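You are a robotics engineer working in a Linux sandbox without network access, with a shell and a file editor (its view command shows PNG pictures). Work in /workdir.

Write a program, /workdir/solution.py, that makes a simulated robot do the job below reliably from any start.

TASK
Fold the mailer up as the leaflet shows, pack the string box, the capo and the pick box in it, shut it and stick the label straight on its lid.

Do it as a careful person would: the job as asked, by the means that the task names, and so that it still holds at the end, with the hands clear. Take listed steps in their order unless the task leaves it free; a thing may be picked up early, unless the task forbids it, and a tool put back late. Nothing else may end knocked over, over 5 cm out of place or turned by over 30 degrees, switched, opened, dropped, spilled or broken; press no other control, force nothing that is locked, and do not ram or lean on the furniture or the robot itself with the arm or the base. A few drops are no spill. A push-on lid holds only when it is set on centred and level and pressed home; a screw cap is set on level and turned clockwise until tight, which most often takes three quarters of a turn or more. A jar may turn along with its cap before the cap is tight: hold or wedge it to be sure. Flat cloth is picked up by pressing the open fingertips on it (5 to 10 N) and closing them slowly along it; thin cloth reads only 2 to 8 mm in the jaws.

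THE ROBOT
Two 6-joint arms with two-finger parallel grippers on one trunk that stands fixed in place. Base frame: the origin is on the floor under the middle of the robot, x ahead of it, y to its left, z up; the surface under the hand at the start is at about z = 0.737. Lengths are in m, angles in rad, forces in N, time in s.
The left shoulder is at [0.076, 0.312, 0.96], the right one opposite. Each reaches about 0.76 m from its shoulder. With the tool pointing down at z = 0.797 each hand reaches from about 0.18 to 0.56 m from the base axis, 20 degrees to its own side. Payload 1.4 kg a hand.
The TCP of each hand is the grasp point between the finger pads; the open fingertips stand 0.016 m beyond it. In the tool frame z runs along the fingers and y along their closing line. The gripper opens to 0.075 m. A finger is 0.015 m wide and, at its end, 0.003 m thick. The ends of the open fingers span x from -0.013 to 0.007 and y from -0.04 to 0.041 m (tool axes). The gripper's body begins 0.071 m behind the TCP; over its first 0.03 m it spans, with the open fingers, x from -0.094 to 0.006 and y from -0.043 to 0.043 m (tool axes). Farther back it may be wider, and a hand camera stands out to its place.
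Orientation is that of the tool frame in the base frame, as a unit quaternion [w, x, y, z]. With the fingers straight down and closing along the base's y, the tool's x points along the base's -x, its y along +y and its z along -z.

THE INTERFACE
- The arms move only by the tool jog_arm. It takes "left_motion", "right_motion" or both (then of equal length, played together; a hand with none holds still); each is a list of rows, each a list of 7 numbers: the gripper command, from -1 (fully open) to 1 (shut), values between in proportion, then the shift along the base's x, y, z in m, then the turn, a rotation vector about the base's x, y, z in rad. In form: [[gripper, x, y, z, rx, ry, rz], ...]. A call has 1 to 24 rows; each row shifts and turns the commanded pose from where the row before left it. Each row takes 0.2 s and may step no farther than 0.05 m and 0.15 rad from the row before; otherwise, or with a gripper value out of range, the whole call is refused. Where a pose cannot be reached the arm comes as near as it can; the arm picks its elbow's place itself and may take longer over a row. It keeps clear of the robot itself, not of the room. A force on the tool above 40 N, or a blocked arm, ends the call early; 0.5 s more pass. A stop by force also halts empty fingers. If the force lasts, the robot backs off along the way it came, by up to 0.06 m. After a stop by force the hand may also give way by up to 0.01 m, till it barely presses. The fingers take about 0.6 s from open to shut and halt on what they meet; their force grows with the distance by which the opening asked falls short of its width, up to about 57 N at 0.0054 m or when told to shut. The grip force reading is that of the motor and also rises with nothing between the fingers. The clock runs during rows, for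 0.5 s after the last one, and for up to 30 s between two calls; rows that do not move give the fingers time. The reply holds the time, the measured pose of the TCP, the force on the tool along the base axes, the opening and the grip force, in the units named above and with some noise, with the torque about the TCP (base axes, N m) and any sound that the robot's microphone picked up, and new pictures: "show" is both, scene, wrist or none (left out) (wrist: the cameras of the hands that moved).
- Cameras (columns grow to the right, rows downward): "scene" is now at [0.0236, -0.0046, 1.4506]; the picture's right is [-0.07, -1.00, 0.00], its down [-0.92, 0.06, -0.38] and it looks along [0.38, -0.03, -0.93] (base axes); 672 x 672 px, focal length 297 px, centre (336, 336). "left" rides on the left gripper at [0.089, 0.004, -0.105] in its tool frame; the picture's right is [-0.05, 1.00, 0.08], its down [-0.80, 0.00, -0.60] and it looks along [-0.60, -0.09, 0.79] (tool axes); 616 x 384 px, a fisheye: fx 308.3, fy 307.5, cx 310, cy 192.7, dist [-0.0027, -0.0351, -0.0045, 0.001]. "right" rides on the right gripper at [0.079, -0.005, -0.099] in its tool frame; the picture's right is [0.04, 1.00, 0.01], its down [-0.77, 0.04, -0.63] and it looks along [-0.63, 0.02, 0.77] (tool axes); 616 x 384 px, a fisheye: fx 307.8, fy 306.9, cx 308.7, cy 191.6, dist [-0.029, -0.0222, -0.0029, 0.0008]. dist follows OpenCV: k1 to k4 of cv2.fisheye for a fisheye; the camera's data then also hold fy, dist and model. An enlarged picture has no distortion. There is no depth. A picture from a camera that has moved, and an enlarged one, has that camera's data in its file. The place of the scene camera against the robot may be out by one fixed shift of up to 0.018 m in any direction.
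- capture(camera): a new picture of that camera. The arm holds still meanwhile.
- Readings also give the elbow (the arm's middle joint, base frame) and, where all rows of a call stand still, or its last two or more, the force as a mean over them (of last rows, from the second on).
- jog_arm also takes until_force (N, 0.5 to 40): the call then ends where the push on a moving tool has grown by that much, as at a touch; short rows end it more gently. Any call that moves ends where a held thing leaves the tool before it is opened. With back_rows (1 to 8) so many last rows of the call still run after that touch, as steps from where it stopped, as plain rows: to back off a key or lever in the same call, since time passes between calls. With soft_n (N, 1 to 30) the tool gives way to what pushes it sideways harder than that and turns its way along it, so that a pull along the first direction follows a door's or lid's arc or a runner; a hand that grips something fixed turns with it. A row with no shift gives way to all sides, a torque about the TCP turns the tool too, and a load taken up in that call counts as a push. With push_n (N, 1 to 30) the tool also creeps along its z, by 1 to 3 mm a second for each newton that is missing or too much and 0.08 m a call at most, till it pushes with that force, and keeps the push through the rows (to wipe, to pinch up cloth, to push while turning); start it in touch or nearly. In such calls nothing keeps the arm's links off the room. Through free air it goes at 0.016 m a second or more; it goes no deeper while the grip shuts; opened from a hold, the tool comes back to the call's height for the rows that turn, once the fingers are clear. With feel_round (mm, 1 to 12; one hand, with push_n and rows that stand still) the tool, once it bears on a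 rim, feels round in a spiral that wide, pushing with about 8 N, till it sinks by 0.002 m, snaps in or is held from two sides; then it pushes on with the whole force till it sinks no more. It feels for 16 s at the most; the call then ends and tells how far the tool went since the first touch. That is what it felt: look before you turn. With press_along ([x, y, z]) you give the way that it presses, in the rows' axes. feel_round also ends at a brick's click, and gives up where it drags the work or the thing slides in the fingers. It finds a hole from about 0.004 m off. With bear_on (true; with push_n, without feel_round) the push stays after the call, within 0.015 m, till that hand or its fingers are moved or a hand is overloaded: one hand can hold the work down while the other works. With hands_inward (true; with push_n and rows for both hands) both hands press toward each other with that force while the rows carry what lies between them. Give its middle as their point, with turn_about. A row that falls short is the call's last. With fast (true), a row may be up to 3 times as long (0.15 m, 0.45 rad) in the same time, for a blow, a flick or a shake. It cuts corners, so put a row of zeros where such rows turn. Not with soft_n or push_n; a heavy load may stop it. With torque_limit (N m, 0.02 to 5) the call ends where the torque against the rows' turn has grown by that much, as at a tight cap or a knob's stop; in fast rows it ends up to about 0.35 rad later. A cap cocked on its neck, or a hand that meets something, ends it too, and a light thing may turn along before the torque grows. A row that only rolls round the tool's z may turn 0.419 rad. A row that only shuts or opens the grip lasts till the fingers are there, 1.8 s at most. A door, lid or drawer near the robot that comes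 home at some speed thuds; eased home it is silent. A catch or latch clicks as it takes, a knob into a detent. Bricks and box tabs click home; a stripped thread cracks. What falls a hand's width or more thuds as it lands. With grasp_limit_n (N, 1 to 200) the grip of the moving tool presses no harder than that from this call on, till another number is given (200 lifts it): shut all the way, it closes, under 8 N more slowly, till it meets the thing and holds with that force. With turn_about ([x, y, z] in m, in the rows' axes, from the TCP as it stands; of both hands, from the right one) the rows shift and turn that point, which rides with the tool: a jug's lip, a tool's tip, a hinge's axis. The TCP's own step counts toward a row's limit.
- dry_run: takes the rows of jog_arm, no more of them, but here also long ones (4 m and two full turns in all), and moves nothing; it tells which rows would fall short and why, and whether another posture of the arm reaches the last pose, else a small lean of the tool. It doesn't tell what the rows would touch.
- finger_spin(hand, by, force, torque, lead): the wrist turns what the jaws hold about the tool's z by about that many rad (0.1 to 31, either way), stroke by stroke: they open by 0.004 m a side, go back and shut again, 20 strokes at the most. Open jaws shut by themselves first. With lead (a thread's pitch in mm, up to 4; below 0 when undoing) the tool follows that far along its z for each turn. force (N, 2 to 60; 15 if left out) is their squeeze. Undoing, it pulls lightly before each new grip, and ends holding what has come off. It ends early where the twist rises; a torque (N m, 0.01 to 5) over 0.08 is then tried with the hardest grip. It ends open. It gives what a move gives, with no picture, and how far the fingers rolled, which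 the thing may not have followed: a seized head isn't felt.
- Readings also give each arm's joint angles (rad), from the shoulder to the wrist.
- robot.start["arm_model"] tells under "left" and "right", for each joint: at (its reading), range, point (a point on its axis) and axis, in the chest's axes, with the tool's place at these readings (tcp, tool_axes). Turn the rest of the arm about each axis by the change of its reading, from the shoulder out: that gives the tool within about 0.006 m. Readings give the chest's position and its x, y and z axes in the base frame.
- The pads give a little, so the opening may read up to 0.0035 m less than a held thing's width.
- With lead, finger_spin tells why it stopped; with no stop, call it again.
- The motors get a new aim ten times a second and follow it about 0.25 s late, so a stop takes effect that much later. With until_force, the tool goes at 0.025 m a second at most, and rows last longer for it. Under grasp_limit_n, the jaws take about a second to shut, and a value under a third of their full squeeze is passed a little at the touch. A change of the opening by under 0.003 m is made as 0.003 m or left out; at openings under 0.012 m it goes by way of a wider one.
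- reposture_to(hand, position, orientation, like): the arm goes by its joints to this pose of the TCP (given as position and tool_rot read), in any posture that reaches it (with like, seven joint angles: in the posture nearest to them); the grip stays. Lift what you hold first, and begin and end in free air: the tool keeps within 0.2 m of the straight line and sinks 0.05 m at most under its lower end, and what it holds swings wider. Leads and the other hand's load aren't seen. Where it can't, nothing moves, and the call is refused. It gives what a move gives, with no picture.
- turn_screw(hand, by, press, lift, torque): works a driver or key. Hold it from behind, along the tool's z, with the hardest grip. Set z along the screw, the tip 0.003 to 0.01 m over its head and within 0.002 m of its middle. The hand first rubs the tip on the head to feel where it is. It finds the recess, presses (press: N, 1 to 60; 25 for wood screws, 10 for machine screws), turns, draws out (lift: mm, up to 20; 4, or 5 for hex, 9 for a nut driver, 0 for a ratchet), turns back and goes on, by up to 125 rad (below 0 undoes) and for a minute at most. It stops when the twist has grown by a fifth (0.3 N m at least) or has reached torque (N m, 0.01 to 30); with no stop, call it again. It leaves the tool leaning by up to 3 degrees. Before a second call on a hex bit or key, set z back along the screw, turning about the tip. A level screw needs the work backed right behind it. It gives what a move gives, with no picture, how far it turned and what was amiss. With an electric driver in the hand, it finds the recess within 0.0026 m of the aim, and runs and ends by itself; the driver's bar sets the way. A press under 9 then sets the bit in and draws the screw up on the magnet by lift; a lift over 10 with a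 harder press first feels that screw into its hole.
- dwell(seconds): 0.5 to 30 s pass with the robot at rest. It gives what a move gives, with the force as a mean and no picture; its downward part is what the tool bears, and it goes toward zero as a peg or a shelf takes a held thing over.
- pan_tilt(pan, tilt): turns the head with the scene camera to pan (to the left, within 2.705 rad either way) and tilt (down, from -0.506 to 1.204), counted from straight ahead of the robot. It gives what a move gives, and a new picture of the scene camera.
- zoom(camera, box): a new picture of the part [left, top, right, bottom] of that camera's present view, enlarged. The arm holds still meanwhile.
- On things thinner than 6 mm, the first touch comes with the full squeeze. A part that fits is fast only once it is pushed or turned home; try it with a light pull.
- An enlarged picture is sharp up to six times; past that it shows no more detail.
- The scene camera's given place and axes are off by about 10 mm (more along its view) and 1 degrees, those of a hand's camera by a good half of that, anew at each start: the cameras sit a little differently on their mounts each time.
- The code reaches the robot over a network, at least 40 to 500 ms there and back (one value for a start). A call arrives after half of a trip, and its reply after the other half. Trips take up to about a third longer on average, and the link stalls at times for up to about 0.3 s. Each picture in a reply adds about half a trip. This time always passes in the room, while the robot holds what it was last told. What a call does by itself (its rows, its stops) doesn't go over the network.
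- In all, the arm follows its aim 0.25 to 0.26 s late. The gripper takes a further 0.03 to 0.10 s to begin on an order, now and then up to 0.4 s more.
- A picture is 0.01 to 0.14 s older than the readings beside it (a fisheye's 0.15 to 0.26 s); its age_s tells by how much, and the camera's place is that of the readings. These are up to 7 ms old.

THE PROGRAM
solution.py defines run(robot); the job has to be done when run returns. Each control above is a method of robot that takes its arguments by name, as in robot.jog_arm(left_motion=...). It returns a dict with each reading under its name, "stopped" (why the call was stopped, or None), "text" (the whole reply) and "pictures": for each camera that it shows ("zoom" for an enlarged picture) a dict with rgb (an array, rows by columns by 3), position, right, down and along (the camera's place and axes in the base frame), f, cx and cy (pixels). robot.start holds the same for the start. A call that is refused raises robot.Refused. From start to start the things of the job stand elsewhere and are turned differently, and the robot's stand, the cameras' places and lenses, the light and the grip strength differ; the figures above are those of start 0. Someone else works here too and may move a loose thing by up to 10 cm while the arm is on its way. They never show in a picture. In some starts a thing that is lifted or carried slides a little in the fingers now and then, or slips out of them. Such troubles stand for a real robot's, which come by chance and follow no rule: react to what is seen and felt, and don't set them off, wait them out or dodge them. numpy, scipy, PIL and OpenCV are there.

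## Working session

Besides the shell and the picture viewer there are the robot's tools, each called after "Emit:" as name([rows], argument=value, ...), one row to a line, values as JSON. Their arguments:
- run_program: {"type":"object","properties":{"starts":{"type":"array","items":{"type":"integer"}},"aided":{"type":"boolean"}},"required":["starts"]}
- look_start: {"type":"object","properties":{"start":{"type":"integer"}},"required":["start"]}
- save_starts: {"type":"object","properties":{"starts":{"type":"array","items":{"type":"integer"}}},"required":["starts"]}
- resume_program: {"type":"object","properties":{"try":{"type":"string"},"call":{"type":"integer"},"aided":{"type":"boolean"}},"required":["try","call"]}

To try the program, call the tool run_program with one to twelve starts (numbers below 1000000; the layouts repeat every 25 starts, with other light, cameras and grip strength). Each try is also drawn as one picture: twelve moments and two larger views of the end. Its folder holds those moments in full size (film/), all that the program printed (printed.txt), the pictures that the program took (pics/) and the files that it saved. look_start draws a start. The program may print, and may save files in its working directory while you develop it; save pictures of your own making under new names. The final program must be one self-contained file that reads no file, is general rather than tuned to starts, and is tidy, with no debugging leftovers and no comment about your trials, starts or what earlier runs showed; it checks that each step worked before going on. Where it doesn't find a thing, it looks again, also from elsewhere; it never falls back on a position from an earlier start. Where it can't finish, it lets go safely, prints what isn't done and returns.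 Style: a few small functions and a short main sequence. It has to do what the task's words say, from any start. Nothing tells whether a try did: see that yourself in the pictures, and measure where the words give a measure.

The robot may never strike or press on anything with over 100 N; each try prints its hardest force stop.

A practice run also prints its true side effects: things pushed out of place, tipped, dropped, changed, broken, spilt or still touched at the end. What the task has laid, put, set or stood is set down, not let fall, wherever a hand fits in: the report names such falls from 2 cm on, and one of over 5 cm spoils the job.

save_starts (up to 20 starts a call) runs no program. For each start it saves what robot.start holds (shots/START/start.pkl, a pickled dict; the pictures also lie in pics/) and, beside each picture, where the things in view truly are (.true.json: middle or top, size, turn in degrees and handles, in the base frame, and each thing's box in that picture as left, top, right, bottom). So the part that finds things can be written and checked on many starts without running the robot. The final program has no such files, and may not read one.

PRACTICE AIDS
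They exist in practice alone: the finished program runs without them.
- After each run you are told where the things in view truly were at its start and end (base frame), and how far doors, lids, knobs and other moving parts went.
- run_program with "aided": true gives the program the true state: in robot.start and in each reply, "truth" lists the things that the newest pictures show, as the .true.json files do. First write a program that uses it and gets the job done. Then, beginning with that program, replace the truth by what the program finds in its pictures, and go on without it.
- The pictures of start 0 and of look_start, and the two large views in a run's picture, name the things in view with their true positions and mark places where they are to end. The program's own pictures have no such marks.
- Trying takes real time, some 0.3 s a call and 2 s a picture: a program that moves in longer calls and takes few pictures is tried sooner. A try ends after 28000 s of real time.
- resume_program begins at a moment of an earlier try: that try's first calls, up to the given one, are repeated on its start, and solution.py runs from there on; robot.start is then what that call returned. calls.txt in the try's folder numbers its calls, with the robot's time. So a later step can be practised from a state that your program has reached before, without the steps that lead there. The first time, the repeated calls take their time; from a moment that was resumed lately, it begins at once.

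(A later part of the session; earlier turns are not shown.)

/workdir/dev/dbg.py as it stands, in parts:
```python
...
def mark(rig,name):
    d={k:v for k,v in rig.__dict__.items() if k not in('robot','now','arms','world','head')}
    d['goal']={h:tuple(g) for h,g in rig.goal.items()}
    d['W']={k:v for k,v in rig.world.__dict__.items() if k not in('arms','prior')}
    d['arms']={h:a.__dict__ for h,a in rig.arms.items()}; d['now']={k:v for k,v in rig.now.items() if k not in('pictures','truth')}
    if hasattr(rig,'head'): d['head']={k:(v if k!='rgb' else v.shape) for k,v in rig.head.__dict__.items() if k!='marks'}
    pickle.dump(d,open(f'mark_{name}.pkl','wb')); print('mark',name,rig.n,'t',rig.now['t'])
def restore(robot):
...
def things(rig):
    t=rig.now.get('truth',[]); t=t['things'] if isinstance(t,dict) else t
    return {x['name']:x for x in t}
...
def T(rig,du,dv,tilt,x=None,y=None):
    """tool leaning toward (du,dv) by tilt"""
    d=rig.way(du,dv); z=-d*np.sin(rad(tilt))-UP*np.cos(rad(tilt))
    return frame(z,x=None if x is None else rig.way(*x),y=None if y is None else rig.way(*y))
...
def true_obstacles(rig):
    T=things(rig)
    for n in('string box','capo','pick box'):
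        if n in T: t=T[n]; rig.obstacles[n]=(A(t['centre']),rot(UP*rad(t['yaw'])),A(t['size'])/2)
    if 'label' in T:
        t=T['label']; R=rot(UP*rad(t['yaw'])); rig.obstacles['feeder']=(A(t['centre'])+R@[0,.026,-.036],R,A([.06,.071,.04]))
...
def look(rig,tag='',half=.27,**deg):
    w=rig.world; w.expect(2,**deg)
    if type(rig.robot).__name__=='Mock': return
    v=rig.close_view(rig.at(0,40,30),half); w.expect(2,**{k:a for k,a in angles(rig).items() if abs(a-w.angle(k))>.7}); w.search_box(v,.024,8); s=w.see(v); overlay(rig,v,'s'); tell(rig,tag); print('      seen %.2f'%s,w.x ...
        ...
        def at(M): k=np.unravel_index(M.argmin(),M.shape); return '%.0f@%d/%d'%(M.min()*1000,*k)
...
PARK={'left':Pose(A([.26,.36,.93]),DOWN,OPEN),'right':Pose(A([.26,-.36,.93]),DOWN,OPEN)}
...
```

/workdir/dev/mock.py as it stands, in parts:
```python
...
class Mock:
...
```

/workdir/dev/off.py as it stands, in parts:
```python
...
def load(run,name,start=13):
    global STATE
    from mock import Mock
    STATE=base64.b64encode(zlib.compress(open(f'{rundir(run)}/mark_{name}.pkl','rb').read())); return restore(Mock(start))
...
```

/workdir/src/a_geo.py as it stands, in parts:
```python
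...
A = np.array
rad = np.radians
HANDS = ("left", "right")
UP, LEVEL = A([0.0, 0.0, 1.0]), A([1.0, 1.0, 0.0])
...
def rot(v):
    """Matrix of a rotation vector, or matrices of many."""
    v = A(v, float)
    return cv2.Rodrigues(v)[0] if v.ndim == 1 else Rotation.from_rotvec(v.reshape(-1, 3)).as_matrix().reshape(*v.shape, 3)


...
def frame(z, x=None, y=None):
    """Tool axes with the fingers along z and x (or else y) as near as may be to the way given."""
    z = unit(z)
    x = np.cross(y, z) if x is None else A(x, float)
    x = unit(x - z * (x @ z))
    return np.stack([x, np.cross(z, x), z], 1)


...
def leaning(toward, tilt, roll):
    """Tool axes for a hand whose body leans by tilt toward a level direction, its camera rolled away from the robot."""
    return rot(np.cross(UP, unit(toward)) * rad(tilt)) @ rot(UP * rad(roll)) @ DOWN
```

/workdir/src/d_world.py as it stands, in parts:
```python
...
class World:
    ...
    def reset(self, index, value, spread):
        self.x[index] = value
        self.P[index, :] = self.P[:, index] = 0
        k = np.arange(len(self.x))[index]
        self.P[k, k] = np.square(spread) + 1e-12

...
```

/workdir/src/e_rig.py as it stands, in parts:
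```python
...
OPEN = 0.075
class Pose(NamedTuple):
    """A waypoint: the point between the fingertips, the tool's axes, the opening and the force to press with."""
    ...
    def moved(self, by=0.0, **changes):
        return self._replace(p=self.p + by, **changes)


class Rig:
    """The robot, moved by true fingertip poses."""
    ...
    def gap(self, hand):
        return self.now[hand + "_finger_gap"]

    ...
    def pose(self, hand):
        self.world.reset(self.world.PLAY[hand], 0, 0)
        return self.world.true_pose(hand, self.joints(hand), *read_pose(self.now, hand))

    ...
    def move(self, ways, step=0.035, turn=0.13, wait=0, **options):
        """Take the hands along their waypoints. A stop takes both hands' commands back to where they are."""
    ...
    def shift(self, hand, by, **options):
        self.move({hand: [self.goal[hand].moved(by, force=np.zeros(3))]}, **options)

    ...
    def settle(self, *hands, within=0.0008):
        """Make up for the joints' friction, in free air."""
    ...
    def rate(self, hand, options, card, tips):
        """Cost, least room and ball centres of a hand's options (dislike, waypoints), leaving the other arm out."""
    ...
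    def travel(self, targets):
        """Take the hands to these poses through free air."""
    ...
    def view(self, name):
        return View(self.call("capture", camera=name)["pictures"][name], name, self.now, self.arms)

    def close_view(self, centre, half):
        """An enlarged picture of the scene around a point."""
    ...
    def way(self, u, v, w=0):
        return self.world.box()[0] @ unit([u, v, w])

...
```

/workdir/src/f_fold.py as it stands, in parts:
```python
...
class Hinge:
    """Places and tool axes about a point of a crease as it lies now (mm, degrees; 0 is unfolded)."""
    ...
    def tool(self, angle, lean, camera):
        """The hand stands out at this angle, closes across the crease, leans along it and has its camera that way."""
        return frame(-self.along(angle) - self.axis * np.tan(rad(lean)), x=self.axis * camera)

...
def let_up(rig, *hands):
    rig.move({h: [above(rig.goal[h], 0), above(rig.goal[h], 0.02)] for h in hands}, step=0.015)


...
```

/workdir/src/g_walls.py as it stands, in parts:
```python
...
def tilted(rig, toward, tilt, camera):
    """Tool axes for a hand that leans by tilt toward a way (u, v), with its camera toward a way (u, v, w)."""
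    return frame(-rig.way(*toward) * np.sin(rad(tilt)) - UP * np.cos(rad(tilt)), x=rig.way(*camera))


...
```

```bash
cd /workdir && for f in mo mk.py m.py dev/mock.py dev/off.py dev/x1.py dev/x15.py dev/x20.py dev/x23.py dev/x24.py dev/x25.py dev/x26.py dev/x27.py dev/x28.py dev/x29.py dev/top.py; do echo "#### $f"; cat $f; done; ls runs | tail -5
```

```text
#### mo
#!/bin/sh
./mk.py "$@" && python3 dev/mock.py ${S:-13} | grep -E "plan|mock|ERR|!|why"
#### mk.py
#!/usr/bin/env python3
# mk.py EXP [RUN MARK]: build solution.py from src + dev/dbg.py + dev/EXP.py (+ embedded state)
import sys,glob,os,pickle,zlib,base64
from m import rundir
s=''.join(open(f).read()+'\n' for f in sorted(glob.glob('src/*.py')))+open('dev/dbg.py').read()+'\n'
if len(sys.argv)>2:
    d=rundir(sys.argv[2]); b=open(f'{d}/mark_{sys.argv[3]}.pkl','rb').read()
    s+='STATE=%r\n'%base64.b64encode(zlib.compress(b)); print('resume',os.path.basename(d),'call',pickle.loads(b)['n'])
else: s+='STATE=None\n'
s+=open(f'dev/{sys.argv[1]}.py').read()
open('solution.py','w').write(s); compile(s,'s','exec')
#### m.py
import sys,glob,os,re
from PIL import Image,ImageDraw
# usage: m.py RUN(or 'last') width cols pattern...   (pattern: glob on pic names, or index range a-b)
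def rundir(x):
    if x=='last': return sorted(glob.glob('runs/*'),key=os.path.getmtime)[-1]
    return sorted(glob.glob('runs/'+x+'*'))[-1] if not os.path.isdir('runs/'+x) else 'runs/'+x
if __name__=='__main__':
    d=rundir(sys.argv[1]); w=int(sys.argv[2]); cols=int(sys.argv[3]); fs=[]
    for p in sys.argv[4:]:
        if '/' in p: fs+=sorted(glob.glob(d+'/'+p))
        elif re.match(r'^\d+-\d+(:\w+)?$',p):
            r,*k=p.split(':'); a,b=map(int,r.split('-')); fs+=[f for f in sorted(glob.glob(d+'/pics/*'+(k[0] if k else '')+'.png')) if a<=int(os.path.basename(f).split('_')[0])<=b]
        else: fs+=sorted(glob.glob(d+'/pics/'+p+'*.png'))
    ims=[Image.open(f).convert('RGB') for f in fs]
    ims=[i.resize((w,int(i.height*w/i.width)),Image.LANCZOS) for i in ims]
    rows=[ims[i:i+cols] for i in range(0,len(ims),cols)]
    H=sum(max(i.height for i in r) for r in rows); M=Image.new('RGB',(w*min(cols,len(ims)),H)); y=0;k=0
    for r in rows:
        for j,i in enumerate(r):
            ImageDraw.Draw(i).text((3,3),os.path.basename(fs[k])[:-4],fill=(255,255,0)); M.paste(i,(j*w,y));k+=1
        y+=max(i.height for i in r)
    M.save('/tmp/a.png'); print(d,len(fs),M.size)
#### dev/mock.py
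"""kinematic stand-in for the robot: catches crashes and out-of-reach rows"""
import sys,pickle,json,runpy,os,numpy as np
sys.path.insert(0,'/workdir/dev')
from base import *
class Refused(Exception): pass
class Mock:
    Refused=Refused
    def __init__(s,n):
        s.start=pickle.load(open(f'/workdir/shots/{n}/start.pkl','rb'))
        T={}
        for c in['scene','left','right']:
            for t in json.load(open(f'/workdir/shots/{n}/pics/000_{c}.true.json'))['things']: T[t['name']]=t
        s.start['truth']=list(T.values()); s.r=dict(s.start); s.k={h:Kin(s.start,h) for h in('left','right')}; s.n=0; s.t=0
        s.c={h:(A(s.r[h+'_position']),quat(s.r[h+'_tool_rot'])) for h in s.k}
    def resume(s,d):
        s.r.update(d['now']); s.start=dict(s.r); s.c={h:(p-R@A([-.002,0,.016]),R) for h,(p,R) in d['sent'].items()}
    def reply(s,text=''):
        s.n+=1; r=dict(s.r); r['text']=text; r['stopped']=None; r['t']=s.t; r['pictures']=dict(s.start['pictures'],zoom=s.start['pictures']['scene']); return r
    def jog_arm(s,left_motion=None,right_motion=None,**k):
        text=[]
        for h,rows in(('left',left_motion),('right',right_motion)):
            if rows is None: continue
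            assert 1<=len(rows)<=24
            p,R=s.c[h]; q=A(s.r[h+'_joint angles'])[J]; bad=None
            for i,row in enumerate(rows):
                row=A(row); assert abs(row[0])<=1 and np.linalg.norm(row[1:4])<=.05 and np.linalg.norm(row[4:])<=.15,row
                p=p+row[1:4]; R=rotv(row[4:])@R; q,e=s.k[h].ik(p,R,q,.02)
                if e>1e-3:
                    bad=bad or f'{h} hand out of reach row {i} q {np.round(q,2)} e {e:.3f}'; p,R=s.k[h].fk(q)[:2]
            if bad: text.append(bad)
            s.c[h]=(p,R); qq=np.zeros(7); qq[J]=q; s.r[h+'_joint angles']=list(qq); s.r[h+'_position']=list(p); x=Rot.from_matrix(R).as_quat(); s.r[h+'_tool_rot']=[x[3],*x[:3]]
            s.r[h+'_finger_gap']=.075*(1-rows[-1][0])/2
        s.t+=.2*len(left_motion or right_motion)+.5
        return s.reply('\n'.join(text))
    def __getattr__(s,n): return lambda **k:s.reply()
if __name__=='__main__':
    os.makedirs('/tmp/mock',exist_ok=True); os.chdir('/tmp/mock')
    sys.tracebacklimit=3; import traceback; sys.excepthook=lambda t,v,b:print("ERROR",repr(v),[(f.name,f.lineno) for f in traceback.extract_tb(b)][1:])
    m=Mock(int(sys.argv[1])); runpy.run_path('/workdir/solution.py')['run'](m); print('mock calls',m.n,'t',m.t)
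#### dev/off.py
"""offline: load src + dbg, restore a mark, load a picture as a View"""
import sys,glob,json,pickle,zlib,base64,os
sys.path.insert(0,'/workdir'); sys.path.insert(0,'/workdir/dev')
from PIL import Image
from m import rundir
exec(compile(''.join(open(f).read()+'\n' for f in sorted(glob.glob('/workdir/src/*.py')))+open('/workdir/dev/dbg.py').read(),'all','exec'))
def load(run,name,start=13):
    global STATE
    from mock import Mock
    STATE=base64.b64encode(zlib.compress(open(f'{rundir(run)}/mark_{name}.pkl','rb').read())); return restore(Mock(start))
def picture(rig,run,pic):
    f=glob.glob(f'{rundir(run)}/pics/{pic}*.png')[0]; d=json.load(open(f[:-3]+'json')); d['rgb']=A(Image.open(f).convert('RGB'))
    n=f[:-4].split('_')[-1]; return View(d,'scene' if n=='zoom' else n,rig.now,rig.arms)
#### dev/x1.py
def run(robot):
    rig=Rig(robot); w=rig.world; m=things(rig)['mailer']; true_obstacles(rig)
    w.reset(w.BOX,[*m['centre'][:2],m['centre'][2]-.0014,0,0,rad(m['yaw'])],[.003,.003,.003,0,0,.02])
    park={'left':Pose(A([.26,.36,.93]),DOWN,OPEN),'right':Pose(A([.26,-.36,.93]),DOWN,OPEN)}
    rig.move({h:[park[h]] for h in HANDS}); rig.turn_head(0,1.15); true_obstacles(rig)
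    v=rig.close_view(rig.at(0,80),.28); v.shift=w.search_turn(v); print('scene',w.see(v))
    for h,s in(('left',1),('right',-1)):
        views=[]; good=0
        for dx,dy,dz,az,tilt,roll in((.0,.03,.13,0,0,0),(.04,.1,.08,60,25,45),(.06,.0,.08,180,25,55),(.0,.08,.09,90,40,0),(-.04,.02,.08,0,10,-30),(.03,-.04,.08,120,40,-60),(-.02,.06,.08,90,10,-90),(.07,.05,.07,160,35,-100)):
            p=Pose(rig.at(0,0)+[dx,s*dy,dz],leaning([np.cos(rad(az)),s*np.sin(rad(az)),0],tilt,s*roll),OPEN)
            if rig.arms[h].slack(rig.arms[h].inverse(p.p,p.R))<.1: print('skip',h,az,tilt,roll); continue
            rig.travel({h:p,**({'left':park['left']} if h=='right' and not views else {})}); v=rig.view(h)
            if not good: v.shift=w.search_turn(v)
            p0=rig.local(rig.pose(h)[0]); sh=w.see(v,(16,10,6,4,2.5,2) if good<4 else (8,5,3,2)); good+=sh>.55; views.append(v)
            print(h,round(sh,2),rig.local(rig.pose(h)[0])-p0)
        print(w.see_fingertips(views),np.degrees(w.x[w.OFFSET[h]]),w.x[w.MOUNT[h]]*1000)
    mark(rig,'cal')
#### dev/x15.py
def run(robot):
    rig=restore(robot); w=rig.world; L,R=HANDS
    way=set_to(rig,L,list(front_sweep_options(rig,L,158)),[(abs(u+10)/15+abs(v-10)/15,u,v) for u in(-10,5,20,40) for v in(10,25)],22,['front'],front=158)
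    rig.move({L:way[1:2]}); WATCH[0]='hand'
    print(rig.track(L,way[2:])); rig.call('dwell',seconds=3)
    rig.trim[L]*=0; rig.move({L:[above(p,0) for p in way[-1:-8:-1]],R:[rig.goal[R].moved(force=-22*UP)]},step=.015); rig.shift(L,UP*.04); let_up(rig,R); look(rig,front=92); mark(rig,'fup')
    handle(rig,'back')
    way=set_to(rig,L,list(lid_raise_options(rig,L,106)),[(abs(u)/30+abs(v-10)/15,u,v) for u in(0,20,40) for v in(10,0,-15)],13,['lid','wingL'],back=101,lid=10)
    rig.move({L:way[1:3]},step=.015); rig.move({L:way[3:-3]},step=.015,wait=15); peek(rig,0,0,half=.2); rig.move({L:way[-3:]},step=.025); let_up(rig,R); look(rig,back=57); mark(rig,'half')
    way=set_to(rig,L,list(lid_over_options(rig,L,158)),[(0,186,0)],24,['tuck','lid','back'],back=160)
    rig.move({L:way[1:2]},step=.015)
    for a,b in((2,6),(6,7),(7,8),(8,9),(9,10)): rig.move({L:way[a:b]},step=.02); peek(rig,0,0,half=.2)
    rig.call('dwell',seconds=3); peek(rig,0,0,half=.2)
    rig.move({L:way[10:]},step=.025); let_up(rig,R); look(rig,back=92); mark(rig,'walls')
#### dev/x20.py
def run(robot):
    rig=restore(robot); w=rig.world; L,R=HANDS
    take_wall(rig,L); bear_on(rig,L,22); look(rig); mark(rig,'held'); ears(rig,R); mark(rig,'ears')
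    side(rig,R); bear_on(rig,L,0); rig.move({L:[rig.goal[L].moved(gap=.04),rig.goal[L].moved(-.06*rig.goal[L].R[:,2],gap=.04)]},step=.015)
    rig.travel(PARK); look(rig); mark(rig,'tray')
#### dev/x23.py
def run(robot):
    rig=restore(robot); w=rig.world; L,R=HANDS
    look(rig); true_obstacles(rig)
    for n in SLOT: pack(rig,n); print(n,rig.now['t'])
    rig.travel(PARK); look(rig); mark(rig,'packed')
    for n in SLOT:
        t=things(rig).get(n); print(n,t and (rig.local(A(t['centre'])),t['yaw']))
    lidprep(rig,R,L)
def lidprep(rig,a,b):
    w=rig.world
    ways=rig.best({a:list(lid_hold_options(rig,a)),b:list(tuck_fold_options(rig,b,165))},{a:w.card(['lid','wing'+END[a]]),b:w.card(['tuck','lid'])})
    rig.travel({h:ways[h][0] for h in ways}); st(rig,a,ways[a][1:],.02,'hold',wait=3,grasp_limit_n=200); mark(rig,'lidheld')
    way=ways[b]; rig.move({b:way[1:2]})
    for k in(2,5,8): rig.push(b,way[k:k+3],step=.012); peek(rig,0,30,100,.2)
    rig.call('dwell',seconds=3); rig.push(b,way[-3:],step=.015); look(rig,tuck=92); mark(rig,'tuck')
    way=rig.best({b:list(wing_fold_options(rig,b,155))},{b:w.card(['wing'+END[b],'lid'])})[b]
    rig.travel({b:way[0]}); sp(rig,b,way[1:-3],.012,'wing',wait=15); rig.push(b,way[-3:],step=.015); look(rig,**{'wing'+END[b]:88}); mark(rig,'wing1')
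#### dev/x24.py
def run(robot):
    rig=restore(robot); w=rig.world; b,a=HANDS
    WATCH[0]='scene'; flap(rig,b,'wing'+END[b]); WATCH[0]=None; flap(rig,b,'tuck')
    g=rig.goal[a].moved(force=np.zeros(3)); rig.move({a:[g.moved(gap=.05),g.moved(-.09*g.R[:,2],gap=.05)]},step=.02); look(rig)
    flap(rig,a,'wing'+END[a]); rig.travel({a:PARK[a]}); look(rig); mark(rig,'ready')
    way=rig.best({b:[(0,shut_way(rig,b))]},{b:w.card(['lid','tuck'])})[b]
    for k in range(len(way)): st(rig,b,way[k:k+1],.012,str(k))
    rig.travel(PARK); look(rig,lid=90); mark(rig,'shut')
#### dev/x25.py
def run(robot):
    rig=restore(robot); w=rig.world; b,a=HANDS
    way=rig.best({b:list(flap_fold_options(rig,b,'tuck'))},{b:w.card(['lid','tuck'])})[b]
    rig.move({b:[above(way[6],.03)]}); print(rig.track(b,way[6:-4],.02)); rig.trim[b]*=0; sp(rig,b,way[-4:-2],.012,'squeeze',wait=2)
    g=rig.goal[a].moved(force=np.zeros(3)); rig.move({a:[g.moved(gap=.05),g.moved(-.1*g.R[:,2],gap=.05)]},step=.02); look(rig); mark(rig,'ready')
    way=rig.best({b:[(0,shut_way(rig,b))]},{b:w.card(['lid','tuck'])})[b]
    for k in range(len(way)): st(rig,b,way[k:k+1],.012,str(k),wait=10*(k==len(way)-2))
    look(rig,lid=90); mark(rig,'shut')
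#### dev/x26.py
def bring(rig,h,x,y,yaw):
    w=rig.world; take_wall(rig,h)
    for k in range(3):
        b=w.x[w.BOX]; d=A([x-b[0],y-b[1],0]); turn=rad(yaw)-b[5]
        if np.linalg.norm(d)<.008 and abs(turn)<rad(2): break
        carry(rig,h,d,turn); look(rig)
    g=rig.goal[h]; rig.move({h:[g.moved(gap=.04),g.moved(-.06*g.R[:,2],gap=.04)]},step=.015); look(rig)
def run(robot):
    rig=restore(robot); w=rig.world; L,R=HANDS; w.expect(4,lid=5,tuck=0); look(rig); print(rig.now['t'])
    rig.move({L:[rig.goal[L]]},grasp_limit_n=200)
    bring(rig,L,.41,.035,-90); mark(rig,'placed')
    back=twist(rig,R,'wingR',122,True); let_up(rig,L); rig.trim[L]*=0; rig.move({L:back[:1]})
    back=twist(rig,L,'wingL',122,True); twist(rig,L,'tuck',105); shut(rig,L)
#### dev/x27.py
def run(robot):
    rig=restore(robot); w=rig.world; L,R=HANDS
    back=wing(rig,R); let_up(rig,L); rig.trim[L]*=0; rig.move({L:back[:1]})
    wing(rig,L); tuck(rig,L); shut(rig,L)
#### dev/x28.py
def run(robot):
    rig=restore(robot); w=rig.world; L,R=HANDS
    shut(rig,L)
def HOOK(rig):
    g=rig.goal['left']; st(rig,'left',[g.moved(gap=.018)],wait=18); st(rig,'left',[g],wait=2)
#### dev/x29.py
def run(robot):
    rig=restore(robot); w=rig.world; L,R=HANDS
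    def go(g,x,z,ry=0,n=3):
        rig.call('jog_arm',left_motion=[[1-2*g/75,x/n/1000,0,z/n/1000,0,ry/n,0]]*n); rig.view(L); Rb=w.box()[0]
        print(rig.local(rig.pose(L)[0]).round(),(A(rig.now['left_wrist_force'])@Rb).round(),end=''); tell(rig)
    go(0,0,-60); go(0,-3,-20); go(0,-3,-15); go(0,0,-15); go(0,0,-12); go(0,0,-12); rig.call('dwell',seconds=4)
    go(0,0,30); go(0,0,90); rig.call('dwell',seconds=30); look(rig); rig.call('dwell',seconds=30); look(rig)
#### dev/top.py
exec(open('/workdir/dev/lib.py').read())
tiles=[]
for n in eval(sys.argv[1]):
    st=pickle.load(open(f'shots/{n}/start.pkl','rb')); T={}
    for c in['scene','left','right']:
        for t in json.load(open(f'shots/{n}/pics/000_{c}.true.json'))['things']: T[t['name']]=t
    f=f'runs/006_start{n}/pics/002_scene.png'
    cam=Camera(loadpic(f) if os.path.exists(f) else st['pictures']['scene']); z=T['mailer']['centre'][2] if 'mailer' in T else .74
    s=float(sys.argv[2]); xs=np.arange(1.0,.15,-s); ys=np.arange(.75,-.65,-s)
    X=np.stack([*np.meshgrid(xs,ys,indexing='ij'),np.full((len(xs),len(ys)),z)],-1); uv=cam.project(X).astype(np.float32)
    im=cv2.remap(cam.rgb,uv[...,0],uv[...,1],cv2.INTER_LINEAR); px=lambda p:(int((.75-p[1])/s),int((1-p[0])/s))
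    for x in(.3,.5,.7): cv2.line(im,px((x,.75)),px((x,-.65)),(0,255,255),1)
    for y in(-.3,0,.3): cv2.line(im,px((1,y)),px((.15,y)),(0,255,255),1)
    if 'label' in T:
        t=T['label']; R=rot([0,0,rad(t['yaw'])]); c=A(t['centre'])+R@[0,.038,0]
        cv2.polylines(im,[A([px(c+R@[a*.06,b*.059,0]) for a,b in((1,1),(1,-1),(-1,-1),(-1,1))])],True,(255,0,0),1)
    cv2.putText(im,str(n),(3,18),0,.7,(255,255,0),2); tiles.append(im)
c=int(sys.argv[3])
while len(tiles)%c: tiles.append(tiles[0]*0)
Image.fromarray(np.vstack([np.hstack(tiles[i:i+c]) for i in range(0,len(tiles),c)])).save('/tmp/a.png')
087_start13
088_start13
089_start13
090_start13
091_start13
```

```bash
cd /workdir && ls runs/091_start13 runs/091_start13/film | head -50; python3 - <<'E'
import json
for c in ['scene','right']:
    for t in json.load(open(f'shots/13/pics/000_{c}.true.json'))['things']:
        if 'label' in t['name'] or 'feeder' in t['name']: print(t)
d=json.load(open('shots/13/pics/000_scene.true.json')); print({k:v for k,v in d.items() if k!='things'})
E
python3 m.py 091 672 2 'film/11*' 'film/end*'
```

```text
runs/091_start13:
calls.txt
film
film.png
mark_shut.pkl
ov_485_s.png
pics
printed.txt
solution.py

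runs/091_start13/film:
00_680s.png
01_680s.png
02_680s.png
03_716s.png
04_716s.png
05_716s.png
06_716s.png
07_716s.png
08_716s.png
09_740s.png
10_740s.png
11_740s.png
{'name': 'label', 'centre': [0.572, -0.274, 0.825], 'size': [0.06, 0.09, 0.0], 'yaw': -74.0, 'tilt': 0, 'foot_top_z': [0.824, 0.825]}
{'name': 'label', 'centre': [0.572, -0.274, 0.825], 'size': [0.06, 0.09, 0.0], 'yaw': -74.0, 'tilt': 0, 'foot_top_z': [0.824, 0.825], 'box': [116, 255, 148, 285]}
{'time_s': 0.0}
runs/091_start13 1 (672, 420)
```

View /workdir/runs/091_start13/film.png

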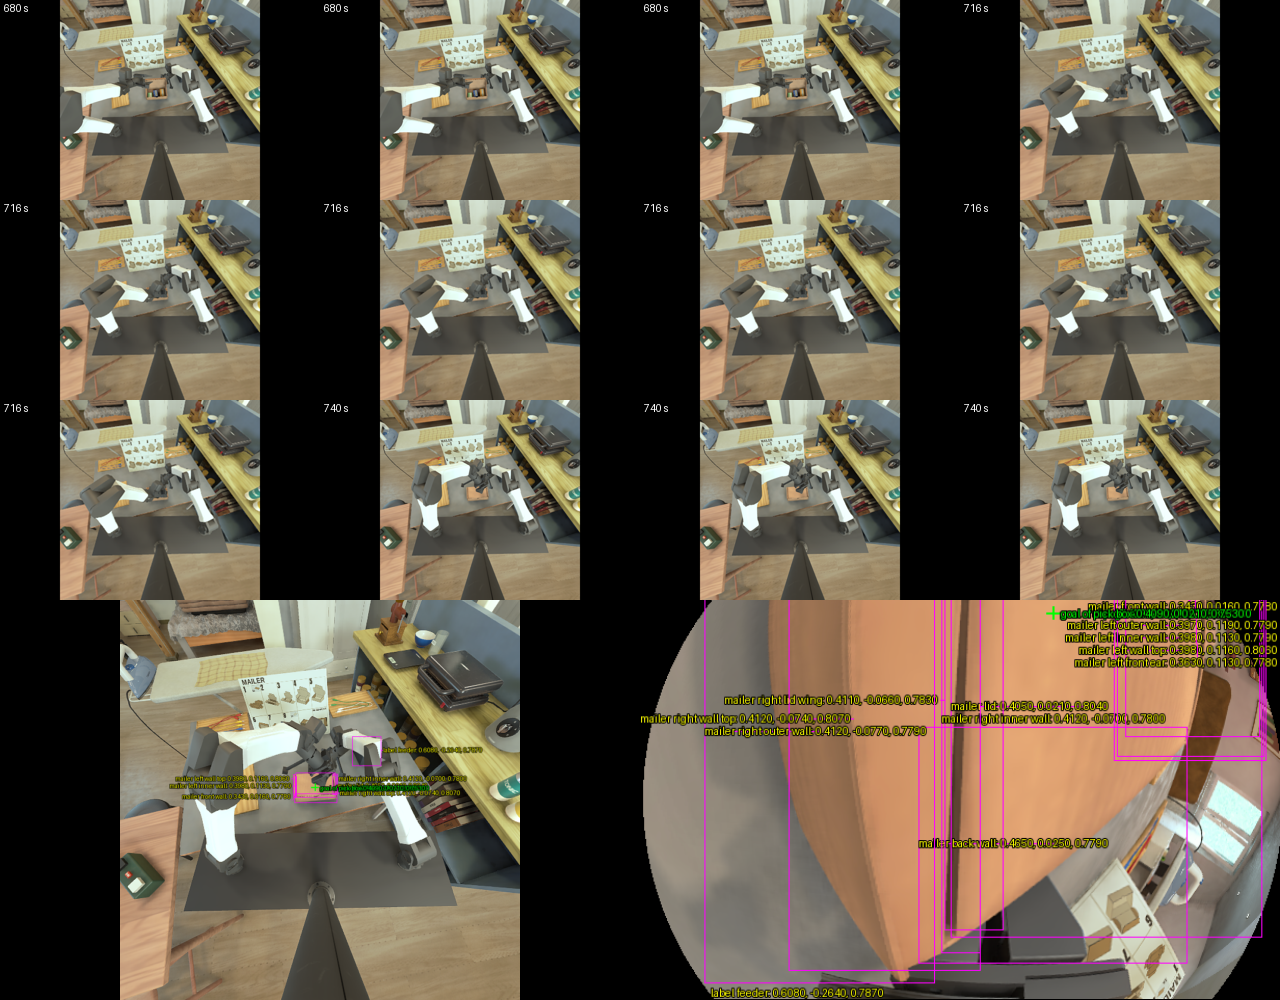

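```bash
cd /workdir && cat > dev/x30.py <<'E'
def run(robot):
    rig=restore(robot); w=rig.world; L,R=HANDS
    let_up(rig,R); rig.trim[R]*=0; rig.shift(R,rig.way(1,.4)*.09); rig.travel(PARK); look(rig); true_obstacles(rig); mark(rig,'closed')
    c=A([.572,-.274,.825]); Rl=rot(UP*rad(-74))
    rig.close_view(c,.12); print(things(rig).get('label'),things(rig).get('label feeder'))
    for d,tilt,tw in(([0,-.10,.03],50,[0,-1,0]),([.09,-.06,.0],60,[1,-.6,0])):
        try:
            rig.travel({R:Pose(c+Rl@d,leaning(Rl@tw,tilt,0),OPEN)}); rig.view(R)
        except Trouble as e: print(e)
E
./mo x30 091 shut
```

```text
resume 091_start13 call 485
  why r 0 cost inf d0.0 slack -308@9/3 table -13@7/3 robot 3@7/30 feeder 12@6/0 card 193@0/2 | [385 133  72] tilt 46@-25 cam@-95 > [402 117  74] tilt 60@-18 cam@-100
  why r 1 cost inf d0.0 slack -308@9/3 table -13@7/3 robot 3@7/30 feeder 12@6/0 card 193@0/2 | [385 133  72] tilt 46@-25 cam@-95 > [402 117  74] tilt 60@-18 cam@-100
  why r 2 cost inf d0.0 slack -308@9/3 table -13@7/3 robot 3@7/30 feeder 12@6/0 card 193@0/2 | [385 133  72] tilt 46@-25 cam@-95 > [402 117  74] tilt 60@-18 cam@-100
  why r 3 cost inf d0.6 slack -308@9/3 table -13@7/3 robot 1@7/30 card 221@0/2 | [457 115  72] tilt 46@-34 cam@-104 > [402 117  74] tilt 60@-18 cam@-100
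mock calls 6 t 9.4
```

Emit:
resume_program(try="091_start13", call=485, aided=true)

```text
start 13: the program ran to its end; ended at 752 s after 7 calls; force stops 0; side effects: none; picture: runs/092_start13/film.png
truly, at the start (base frame, m): mailer middle [0.399, 0.083, 0.751], turned -89.0 degrees; string box middle [0.335, 0.376, 0.764], turned -79.0 degrees; mailer inside top [0.403, 0.083, 0.753], turned -89.0 degrees; capo middle [0.419, 0.398, 0.765], turned -76.0 degrees; pick box middle [0.491, 0.401, 0.765], turned -145.0 degrees; label middle [0.572, -0.274, 0.825], turned -74.0 degrees; mailer right front ear middle [0.313, -0.04, 0.751], turned to -0.0 degrees (shut 90.0, open 0.0); mailer left inner wall middle [0.397, 0.27, 0.751], turned to 0.0 degrees (shut 90.0, open 0.0); mailer left wall top middle [0.398, 0.24, 0.751], turned to 0.0 degrees (shut 90.0, open 0.0); mailer front wall middle [0.31, 0.082, 0.751], turned to 0.0 degrees (shut 90.0, open 0.0); mailer left front ear middle [0.31, 0.204, 0.751], turned to -0.0 degrees (shut 90.0, open 0.0); mailer left outer wall middle [0.398, 0.209, 0.751], turned to 0.0 degrees (shut 90.0, open 0.0); spares tray middle [0.419, 0.398, 0.755], turned -76.0 degrees; mailer right outer wall middle [0.4, -0.043, 0.751], turned to 0.0 degrees (shut 90.0, open 0.0); mailer right wall top middle [0.401, -0.074, 0.751], turned to 0.0 degrees (shut 90.0, open 0.0); mailer right inner wall middle [0.401, -0.104, 0.751], turned to 0.0 degrees (shut 90.0, open 0.0)
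truly, at the end (base frame, m): mailer middle [0.405, 0.021, 0.751], turned -86.0 degrees; string box middle [0.41, -0.033, 0.762], turned -177.0 degrees; mailer inside top [0.409, 0.021, 0.753], turned -86.0 degrees; capo middle [0.399, 0.032, 0.764], turned -171.0 degrees; pick box middle [0.378, 0.085, 0.763], turned -176.0 degrees; label middle [0.572, -0.274, 0.825], turned -74.0 degrees; label feeder middle [0.608, -0.264, 0.787], turned -74.0 degrees; mailer right wall top middle [0.412, -0.074, 0.807], turned to 82.1 degrees (shut 90.0, open 0.0); mailer right outer wall middle [0.412, -0.077, 0.779], turned to 89.5 degrees (shut 90.0, open 0.0); spares tray middle [0.419, 0.398, 0.755], turned -76.0 degrees; mailer right inner wall middle [0.412, -0.07, 0.78], turned to 97.0 degrees (shut 90.0, open 0.0); mailer right lid wing middle [0.411, -0.066, 0.783], turned to 88.9 degrees (shut 90.0, open 0.0); mailer left wall top middle [0.398, 0.116, 0.806], turned to 90.1 degrees (shut 90.0, open 0.0); mailer left outer wall middle [0.397, 0.119, 0.779], turned to 89.5 degrees (shut 90.0, open 0.0); mailer left inner wall middle [0.398, 0.113, 0.779], turned to 90.2 degrees (shut 90.0, open 0.0); mailer left lid wing middle [0.398, 0.108, 0.783], turned to 87.8 degrees (shut 90.0, open 0.0)
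truly, parts that move: mailer right front ear turns from 90 (shut) to 0 (open) degrees: -0 at the start, -0 to -0 on the way, -0 at the end; mailer left inner wall turns from 90 (shut) to 0 (open) degrees: 0 at the start, 0 to 90.3 on the way, 90.2 at the end; mailer left wall top turns from 90 (shut) to 0 (open) degrees: 0 at the start, 0 to 90.1 on the way, 90.1 at the end; mailer front wall turns from 90 (shut) to 0 (open) degrees: 0 at the start, 0 to 89.5 on the way, 89.3 at the end; mailer left front ear turns from 90 (shut) to 0 (open) degrees: -0 at the start, -0 to 89.5 on the way, 89.5 at the end; mailer left outer wall turns from 90 (shut) to 0 (open) degrees: 0 at the start, 0 to 89.5 on the way, 89.5 at the end; mailer right outer wall turns from 90 (shut) to 0 (open) degrees: 0 at the start, 0 to 89.5 on the way, 89.5 at the end; mailer right wall top turns from 90 (shut) to 0 (open) degrees: 0 at the start, 0 to 82.1 on the way, 82.1 at the end
  489  box [405  21 751 -86   0] bearL=90 fearL=90 innerL=90 outerL=90 topL=90 topR=82 wingL=88
      seen 0.89 [400.6  17.7 751.2] -86.8
mark closed 489 t 747.7
{'name': 'label', 'centre': [0.572, -0.274, 0.825], 'size': [0.06, 0.09, 0.0], 'yaw': -74.0, 'tilt': 0, 'foot_top_z': [0.824, 0.825]} None
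  why r 0 cost inf d0.0 slack -308@9/3 table -13@7/3 robot 3@7/30 feeder 12@6/0 card 193@0/2 | [385 133  72] tilt 46@-25 cam@-95 > [402 117  74] tilt 60@-18 cam@-101
  why r 1 cost inf d0.0 slack -308@9/3 table -13@7/3 robot 3@7/30 feeder 12@6/0 card 193@0/2 | [385 133  72] tilt 46@-25 cam@-95 > [402 117  74] tilt 60@-18 cam@-101
  why r 2 cost inf d0.0 slack -308@9/3 table -13@7/3 robot 3@7/30 feeder 12@6/0 card 193@0/2 | [385 133  72] tilt 46@-25 cam@-95 > [402 117  74] tilt 60@-18 cam@-101
  why r 3 cost inf d0.6 slack -308@9/3 table -13@7/3 robot 1@7/30 card 221@0/2 | [457 114  72] tilt 46@-34 cam@-104 > [402 117  74] tilt 60@-18 cam@-101
the arms have no room for this move
```

```bash
cd /workdir && ls runs/092_start13/pics | tail -8; python3 m.py 092 616 3 '0-900:zoom' '0-900:right' | tail -1
```

```text
554_zoom.json
554_zoom.png
558_zoom.json
558_zoom.png
559_zoom.json
559_zoom.png
561_right.json
561_right.png
runs/092_start13 4 (1848, 1000)
```

```bash
cd /workdir && python3 m.py 092 616 3 558 559 561
```

```text
runs/092_start13 3 (1848, 616)
```

View /tmp/a.png

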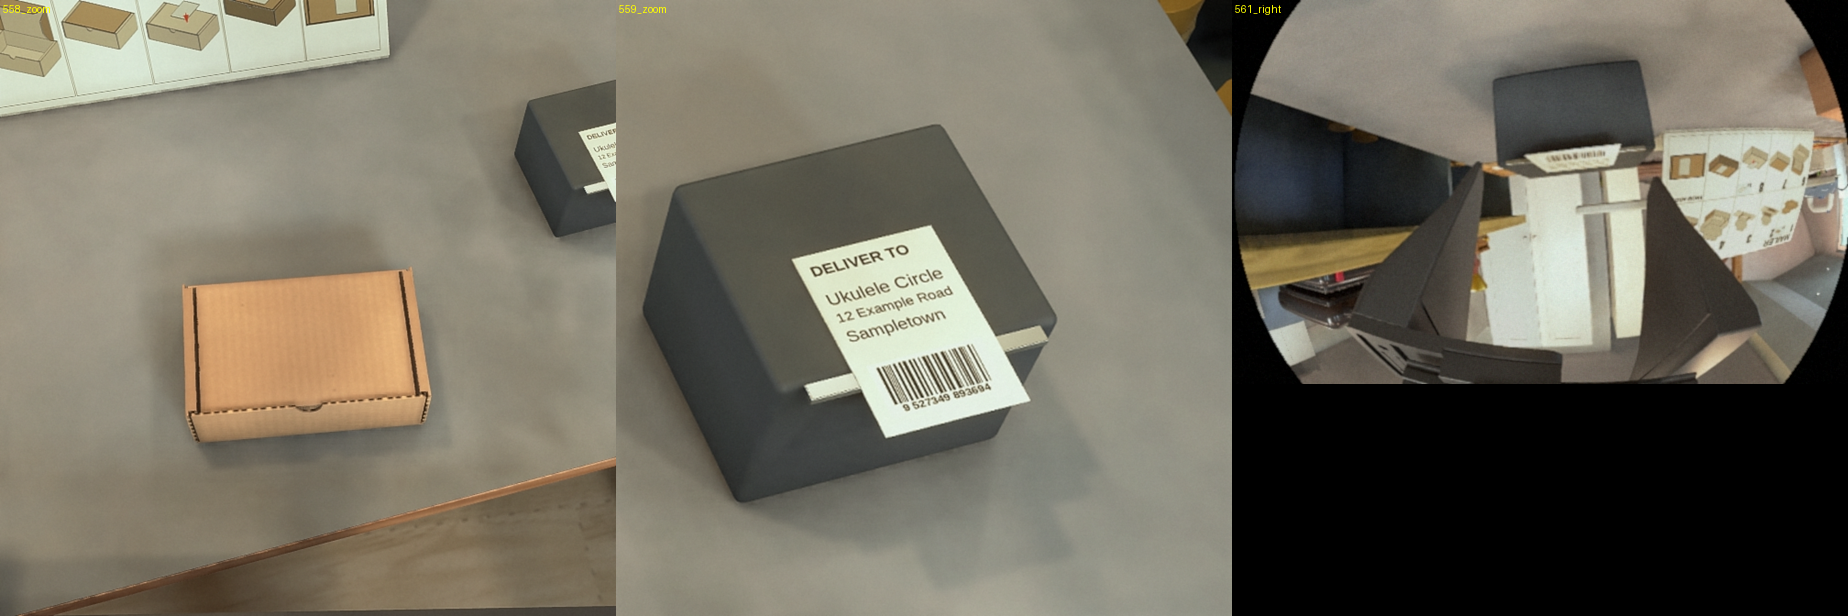

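```bash
cd /workdir && cat > /tmp/t1.py <<'E'
exec(open('/workdir/dev/off.py').read())
from mock import Mock
for n in range(25):
    rig=Rig(Mock(n)); T=things(rig); w=rig.world
    if 'label' not in T: print(n,'no label'); continue
    t=T['label']; c=A(t['centre']); Rl=rot(UP*rad(t['yaw'])); w.reset(w.BOX,[.41,.035,c[2]-.075,0,0,-np.pi/2],.001)
    out=[]
    for h in HANDS:
      for cam in(1,-1):
        ok=[]
        for tilt in(20,30,40,50,60,70,80):
            R=frame(Rl@[0,np.sin(rad(tilt)),-np.cos(rad(tilt))],x=Rl[:,0]*cam); P=Pose(c+Rl@[0,-.031,0],R,.04)
            cost,room,_=rig.rate(h,[(0,[P.moved(-.04*R[:,2]),P,P.moved(UP*.06)])],A([[9,9,9.]]),False)
            if cost[0]<6: ok.append(tilt)
        out.append(f'{h[0]}{cam:+d} {min(ok)}-{max(ok)}' if ok else f'{h[0]}{cam:+d}  --  ')
    print(n,c.round(2),t['yaw'],out)
rig=load('092','closed')
for h in HANDS:
  for cam in(1,-1):
    for tilt in(20,30,40,50,60,70,80):
        R=tilted(rig,(0,-1),tilt,(cam,0,0)); P=Pose(rig.at(19,-31,62),R,.02)
        cost,room,_=rig.rate(h,[(0,[P.moved(-.04*R[:,2]),P,P.moved(UP*.06)])],A([[9,9,9.]]),False); print(h,cam,tilt,cost.round(1),end='; ')
    print()
E
python3 -c "
import numpy as np
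exec(open('/tmp/t1.py').read().replace('c.round(2)','(c*100).round()'))"
```

```text
0 [ 48. -36.  81.] -83.0 ['l+1  --  ', 'l-1  --  ', 'r+1 20-60', 'r-1 20-60']
1 [ 65. -20.  81.] -86.0 ['l+1  --  ', 'l-1  --  ', 'r+1 20-80', 'r-1 20-80']
2 [ 50. -22.  82.] -81.0 ['l+1  --  ', 'l-1  --  ', 'r+1 20-60', 'r-1 20-60']
3 [ 56. -14.  82.] -80.0 ['l+1 80-80', 'l-1  --  ', 'r+1 20-70', 'r-1 20-70']
4 [ 33. -48.  82.] -108.0 ['l+1  --  ', 'l-1  --  ', 'r+1 20-30', 'r-1 20-20']
5 [ 58. -32.  81.] -87.0 ['l+1  --  ', 'l-1  --  ', 'r+1 20-70', 'r-1 20-70']
6 [ 47. -44.  82.] -97.0 ['l+1  --  ', 'l-1  --  ', 'r+1 20-60', 'r-1 20-60']
7 [ 48. -25.  81.] -91.0 ['l+1  --  ', 'l-1  --  ', 'r+1 20-60', 'r-1 20-60']
8 [ 49. -30.  82.] -86.0 ['l+1  --  ', 'l-1  --  ', 'r+1 20-60', 'r-1 20-60']
9 [ 56. -27.  81.] -91.0 ['l+1  --  ', 'l-1  --  ', 'r+1 20-70', 'r-1 20-70']
10 [ 43. -40.  82.] -96.0 ['l+1  --  ', 'l-1  --  ', 'r+1 20-50', 'r-1 20-50']
11 [ 39. -41.  81.] -102.0 ['l+1  --  ', 'l-1  --  ', 'r+1 20-40', 'r-1 20-40']
12 [ 48. -27.  81.] -85.0 ['l+1  --  ', 'l-1  --  ', 'r+1 20-60', 'r-1 20-60']
13 [ 57. -27.  82.] -74.0 ['l+1  --  ', 'l-1  --  ', 'r+1 20-70', 'r-1 20-70']
14 [ 55. -20.  81.] -84.0 ['l+1 80-80', 'l-1  --  ', 'r+1 20-70', 'r-1 20-70']
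15 [ 55. -29.  82.] -83.0 ['l+1  --  ', 'l-1  --  ', 'r+1 20-70', 'r-1 20-70']
16 [ 55. -28.  82.] -81.0 ['l+1  --  ', 'l-1  --  ', 'r+1 20-70', 'r-1 20-70']
17 [ 45. -31.  81.] -91.0 ['l+1  --  ', 'l-1  --  ', 'r+1 20-50', 'r-1 20-50']
18 [ 44. -35.  81.] -101.0 ['l+1  --  ', 'l-1  --  ', 'r+1 20-50', 'r-1 20-50']
19 [ 52. -17.  82.] -78.0 ['l+1  --  ', 'l-1  --  ', 'r+1 20-60', 'r-1 20-60']
20 [ 50. -26.  82.] -97.0 ['l+1  --  ', 'l-1  --  ', 'r+1 20-60', 'r-1 20-60']
21 [ 48. -26.  81.] -100.0 ['l+1  --  ', 'l-1  --  ', 'r+1 20-60', 'r-1 20-60']
22 [56. -7. 82.] -78.0 ['l+1 80-80', 'l-1 60-80', 'r+1 20-70', 'r-1 20-70']
23 [ 39. -45.  81.] -103.0 ['l+1  --  ', 'l-1  --  ', 'r+1 20-40', 'r-1 20-40']
24 [ 43. -33.  82.] -93.0 ['l+1  --  ', 'l-1  --  ', 'r+1 20-50', 'r-1 20-50']
left 1 20 [inf]; left 1 30 [inf]; left 1 40 [inf]; left 1 50 [inf]; left 1 60 [inf]; left 1 70 [inf]; left 1 80 [inf]; 
left -1 20 [0.]; left -1 30 [0.]; left -1 40 [0.]; left -1 50 [0.]; left -1 60 [31.8]; left -1 70 [130.6]; left -1 80 [208.1]; 
right 1 20 [0.]; right 1 30 [0.]; right 1 40 [0.]; right 1 50 [0.1]; right 1 60 [31.8]; right 1 70 [130.6]; right 1 80 [204.2]; 
right -1 20 [inf]; right -1 30 [inf]; right -1 40 [inf]; right -1 50 [inf]; right -1 60 [inf]; right -1 70 [inf]; right -1 80 [inf]; 
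```

```bash
cd /workdir && cat > dev/x31.py <<'E'
def lab(rig,tag,c=None,half=.1):
    rig.close_view(rig.goal['right'].p+A([.03,0,0]) if c is None else c,half); t=things(rig).get('label'); rig.view('right'); t=things(rig).get('label',t)
    print(tag,'g%.1f'%(rig.gap('right')*1000),t and (t['centre'],t['yaw'],t['tilt'],t['size'],t['foot_top_z']),rig.pose('right')[0]*1000)
def run(robot):
    rig=restore(robot); w=rig.world; L,R=HANDS
    c=A([.568,-.2785,.825]); Rl=rot(UP*rad(-74.8))
    H=Hinge.__new__(Hinge); H.point=c+Rl@[0,-.025,0]; H.flat=-Rl[:,1]; H.axis=np.cross(H.flat,UP)
    T=H.tool(35,0,-1); P=Pose(H.at(5,35),T,.036)
    rig.obstacles.pop('feeder')
    rig.travel({R:P.moved(-.05*T[:,2])}); rig.move({R:[P.moved(.003*T[:,2])]},step=.012); rig.settle(R); lab(rig,'at'); mark(rig,'atlabel')
    rig.move({R:[P.moved(gap=.02),P.moved(gap=0.)]},wait=4,grasp_limit_n=200); lab(rig,'shut')
    for k in range(1,5):
        rig.move({R:[P.moved(UP*.02*k,gap=0.)]},step=.006); lab(rig,'up')
    mark(rig,'peeled')
    rig.travel({R:Pose(rig.at(19,-28,130),tilted(rig,(0,-1),50,(1,0,0))),L:Pose(rig.at(-110,0,110),tilted(rig,(-1,0),55,(0,0,1)),OPEN)}); lab(rig,'over'); rig.view(L); mark(rig,'over')
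E
./mo x31 092 closed
```

```text
resume 092_start13 call 489
mock calls 23 t 17.0
```

Emit:
resume_program(try="092_start13", call=489, aided=true)

```text
start 13: the program ran to its end; ended at 777 s after 27 calls; force stops 0; side effects: pa label is still touched; picture: runs/093_start13/film.png
truly, at the start (base frame, m): mailer middle [0.399, 0.083, 0.751], turned -89.0 degrees; string box middle [0.335, 0.376, 0.764], turned -79.0 degrees; mailer inside top [0.403, 0.083, 0.753], turned -89.0 degrees; capo middle [0.419, 0.398, 0.765], turned -76.0 degrees; pick box middle [0.491, 0.401, 0.765], turned -145.0 degrees; label middle [0.572, -0.274, 0.825], turned -74.0 degrees; mailer right front ear middle [0.313, -0.04, 0.751], turned to -0.0 degrees (shut 90.0, open 0.0); mailer left inner wall middle [0.397, 0.27, 0.751], turned to 0.0 degrees (shut 90.0, open 0.0); mailer left wall top middle [0.398, 0.24, 0.751], turned to 0.0 degrees (shut 90.0, open 0.0); mailer front wall middle [0.31, 0.082, 0.751], turned to 0.0 degrees (shut 90.0, open 0.0); mailer left front ear middle [0.31, 0.204, 0.751], turned to -0.0 degrees (shut 90.0, open 0.0); mailer left outer wall middle [0.398, 0.209, 0.751], turned to 0.0 degrees (shut 90.0, open 0.0); spares tray middle [0.419, 0.398, 0.755], turned -76.0 degrees; mailer right outer wall middle [0.4, -0.043, 0.751], turned to 0.0 degrees (shut 90.0, open 0.0); mailer right wall top middle [0.401, -0.074, 0.751], turned to 0.0 degrees (shut 90.0, open 0.0); mailer right inner wall middle [0.401, -0.104, 0.751], turned to 0.0 degrees (shut 90.0, open 0.0)
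truly, at the end (base frame, m): mailer middle [0.405, 0.021, 0.751], turned -86.0 degrees; label middle [0.393, -0.003, 0.867], turned -85.0 degrees; mailer left wall top middle [0.398, 0.116, 0.806], turned to 90.1 degrees (shut 90.0, open 0.0); mailer left lid wing middle [0.398, 0.108, 0.783], turned to 87.8 degrees (shut 90.0, open 0.0); mailer left outer wall middle [0.397, 0.119, 0.779], turned to 89.5 degrees (shut 90.0, open 0.0); mailer left inner wall middle [0.398, 0.113, 0.779], turned to 90.2 degrees (shut 90.0, open 0.0); mailer lid middle [0.405, 0.021, 0.804], turned to 90.9 degrees (shut 90.0, open 0.0); mailer front wall middle [0.343, 0.016, 0.778], turned to 89.3 degrees (shut 90.0, open 0.0); mailer tuck flap middle [0.348, 0.017, 0.777], turned to 94.0 degrees (shut 90.0, open 0.0); mailer right wall top middle [0.412, -0.074, 0.807], turned to 82.1 degrees (shut 90.0, open 0.0); mailer right lid wing middle [0.411, -0.066, 0.783], turned to 88.9 degrees (shut 90.0, open 0.0); mailer right front ear middle [0.377, -0.077, 0.778], turned to 89.5 degrees (shut 90.0, open 0.0); mailer right inner wall middle [0.412, -0.07, 0.78], turned to 97.0 degrees (shut 90.0, open 0.0); mailer right outer wall middle [0.412, -0.077, 0.779], turned to 89.5 degrees (shut 90.0, open 0.0); mailer back wall middle [0.465, 0.025, 0.779], turned to 91.4 degrees (shut 90.0, open 0.0); spares tray middle [0.419, 0.398, 0.755], turned -76.0 degrees
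truly, parts that move: mailer right front ear turns from 90 (shut) to 0 (open) degrees: -0 at the start, -0 to 89.5 on the way, 89.5 at the end; mailer left inner wall turns from 90 (shut) to 0 (open) degrees: 0 at the start, 0 to 90.2 on the way, 90.2 at the end; mailer left wall top turns from 90 (shut) to 0 (open) degrees: 0 at the start, 0 to 90.1 on the way, 90.1 at the end; mailer front wall turns from 90 (shut) to 0 (open) degrees: 0 at the start, 0 to 89.3 on the way, 89.3 at the end; mailer left front ear turns from 90 (shut) to 0 (open) degrees: -0 at the start, -0 to 89.5 on the way, 89.5 at the end; mailer left outer wall turns from 90 (shut) to 0 (open) degrees: 0 at the start, 0 to 89.5 on the way, 89.5 at the end; mailer right outer wall turns from 90 (shut) to 0 (open) degrees: 0 at the start, 0 to 89.5 on the way, 89.5 at the end; mailer right wall top turns from 90 (shut) to 0 (open) degrees: 0 at the start, 0 to 82.1 on the way, 82.1 at the end
at g35.8 ([0.572, -0.274, 0.825], -74.0, 0, [0.06, 0.09, 0.0], [0.824, 0.825]) [ 542.8 -285.7  824.7]
mark atlabel 497 t 758.7
shut g0.3 ([0.576, -0.274, 0.837], -73.0, 14, [0.06, 0.09, 0.0], [0.825, 0.85]) [ 545.3 -285.7  836.1]
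up g0.3 ([0.57, -0.274, 0.843], -73.0, 22, [0.06, 0.09, 0.0], [0.825, 0.861]) [ 541.3 -285.3  847.4]
up g0.3 ([0.565, -0.276, 0.852], -73.0, 39, [0.06, 0.09, 0.0], [0.825, 0.88]) [ 540.6 -285.7  866.7]
up g0.3 ([0.564, -0.276, 0.87], -73.0, 40, [0.06, 0.09, 0.0], [0.842, 0.899]) [ 540.4 -284.3  885.8]
up g0.3 ([0.564, -0.275, 0.891], -73.0, 40, [0.06, 0.09, 0.0], [0.863, 0.92]) [ 540.2 -284.1  906.6]
mark peeled 512 t 770.4
over g0.3 ([0.393, -0.003, 0.867], -85.0, 45, [0.06, 0.09, 0.0], [0.835, 0.898]) [374.   -2.8 884.3]
mark over 516 t 775.5
```

```bash
cd /workdir && ls runs/093_start13/pics/*.png | tail -15 | xargs -n1 basename | tr '\n' ' '; python3 m.py 093 380 5 559-600:zoom 559-600:right 559-600:left
```

```text
566_zoom.png 567_right.png 569_zoom.png 570_right.png 572_zoom.png 573_right.png 575_zoom.png 576_right.png 578_zoom.png 579_right.png 581_zoom.png 582_right.png 584_zoom.png 585_right.png 586_left.png runs/093_start13 16 (1900, 1232)
```

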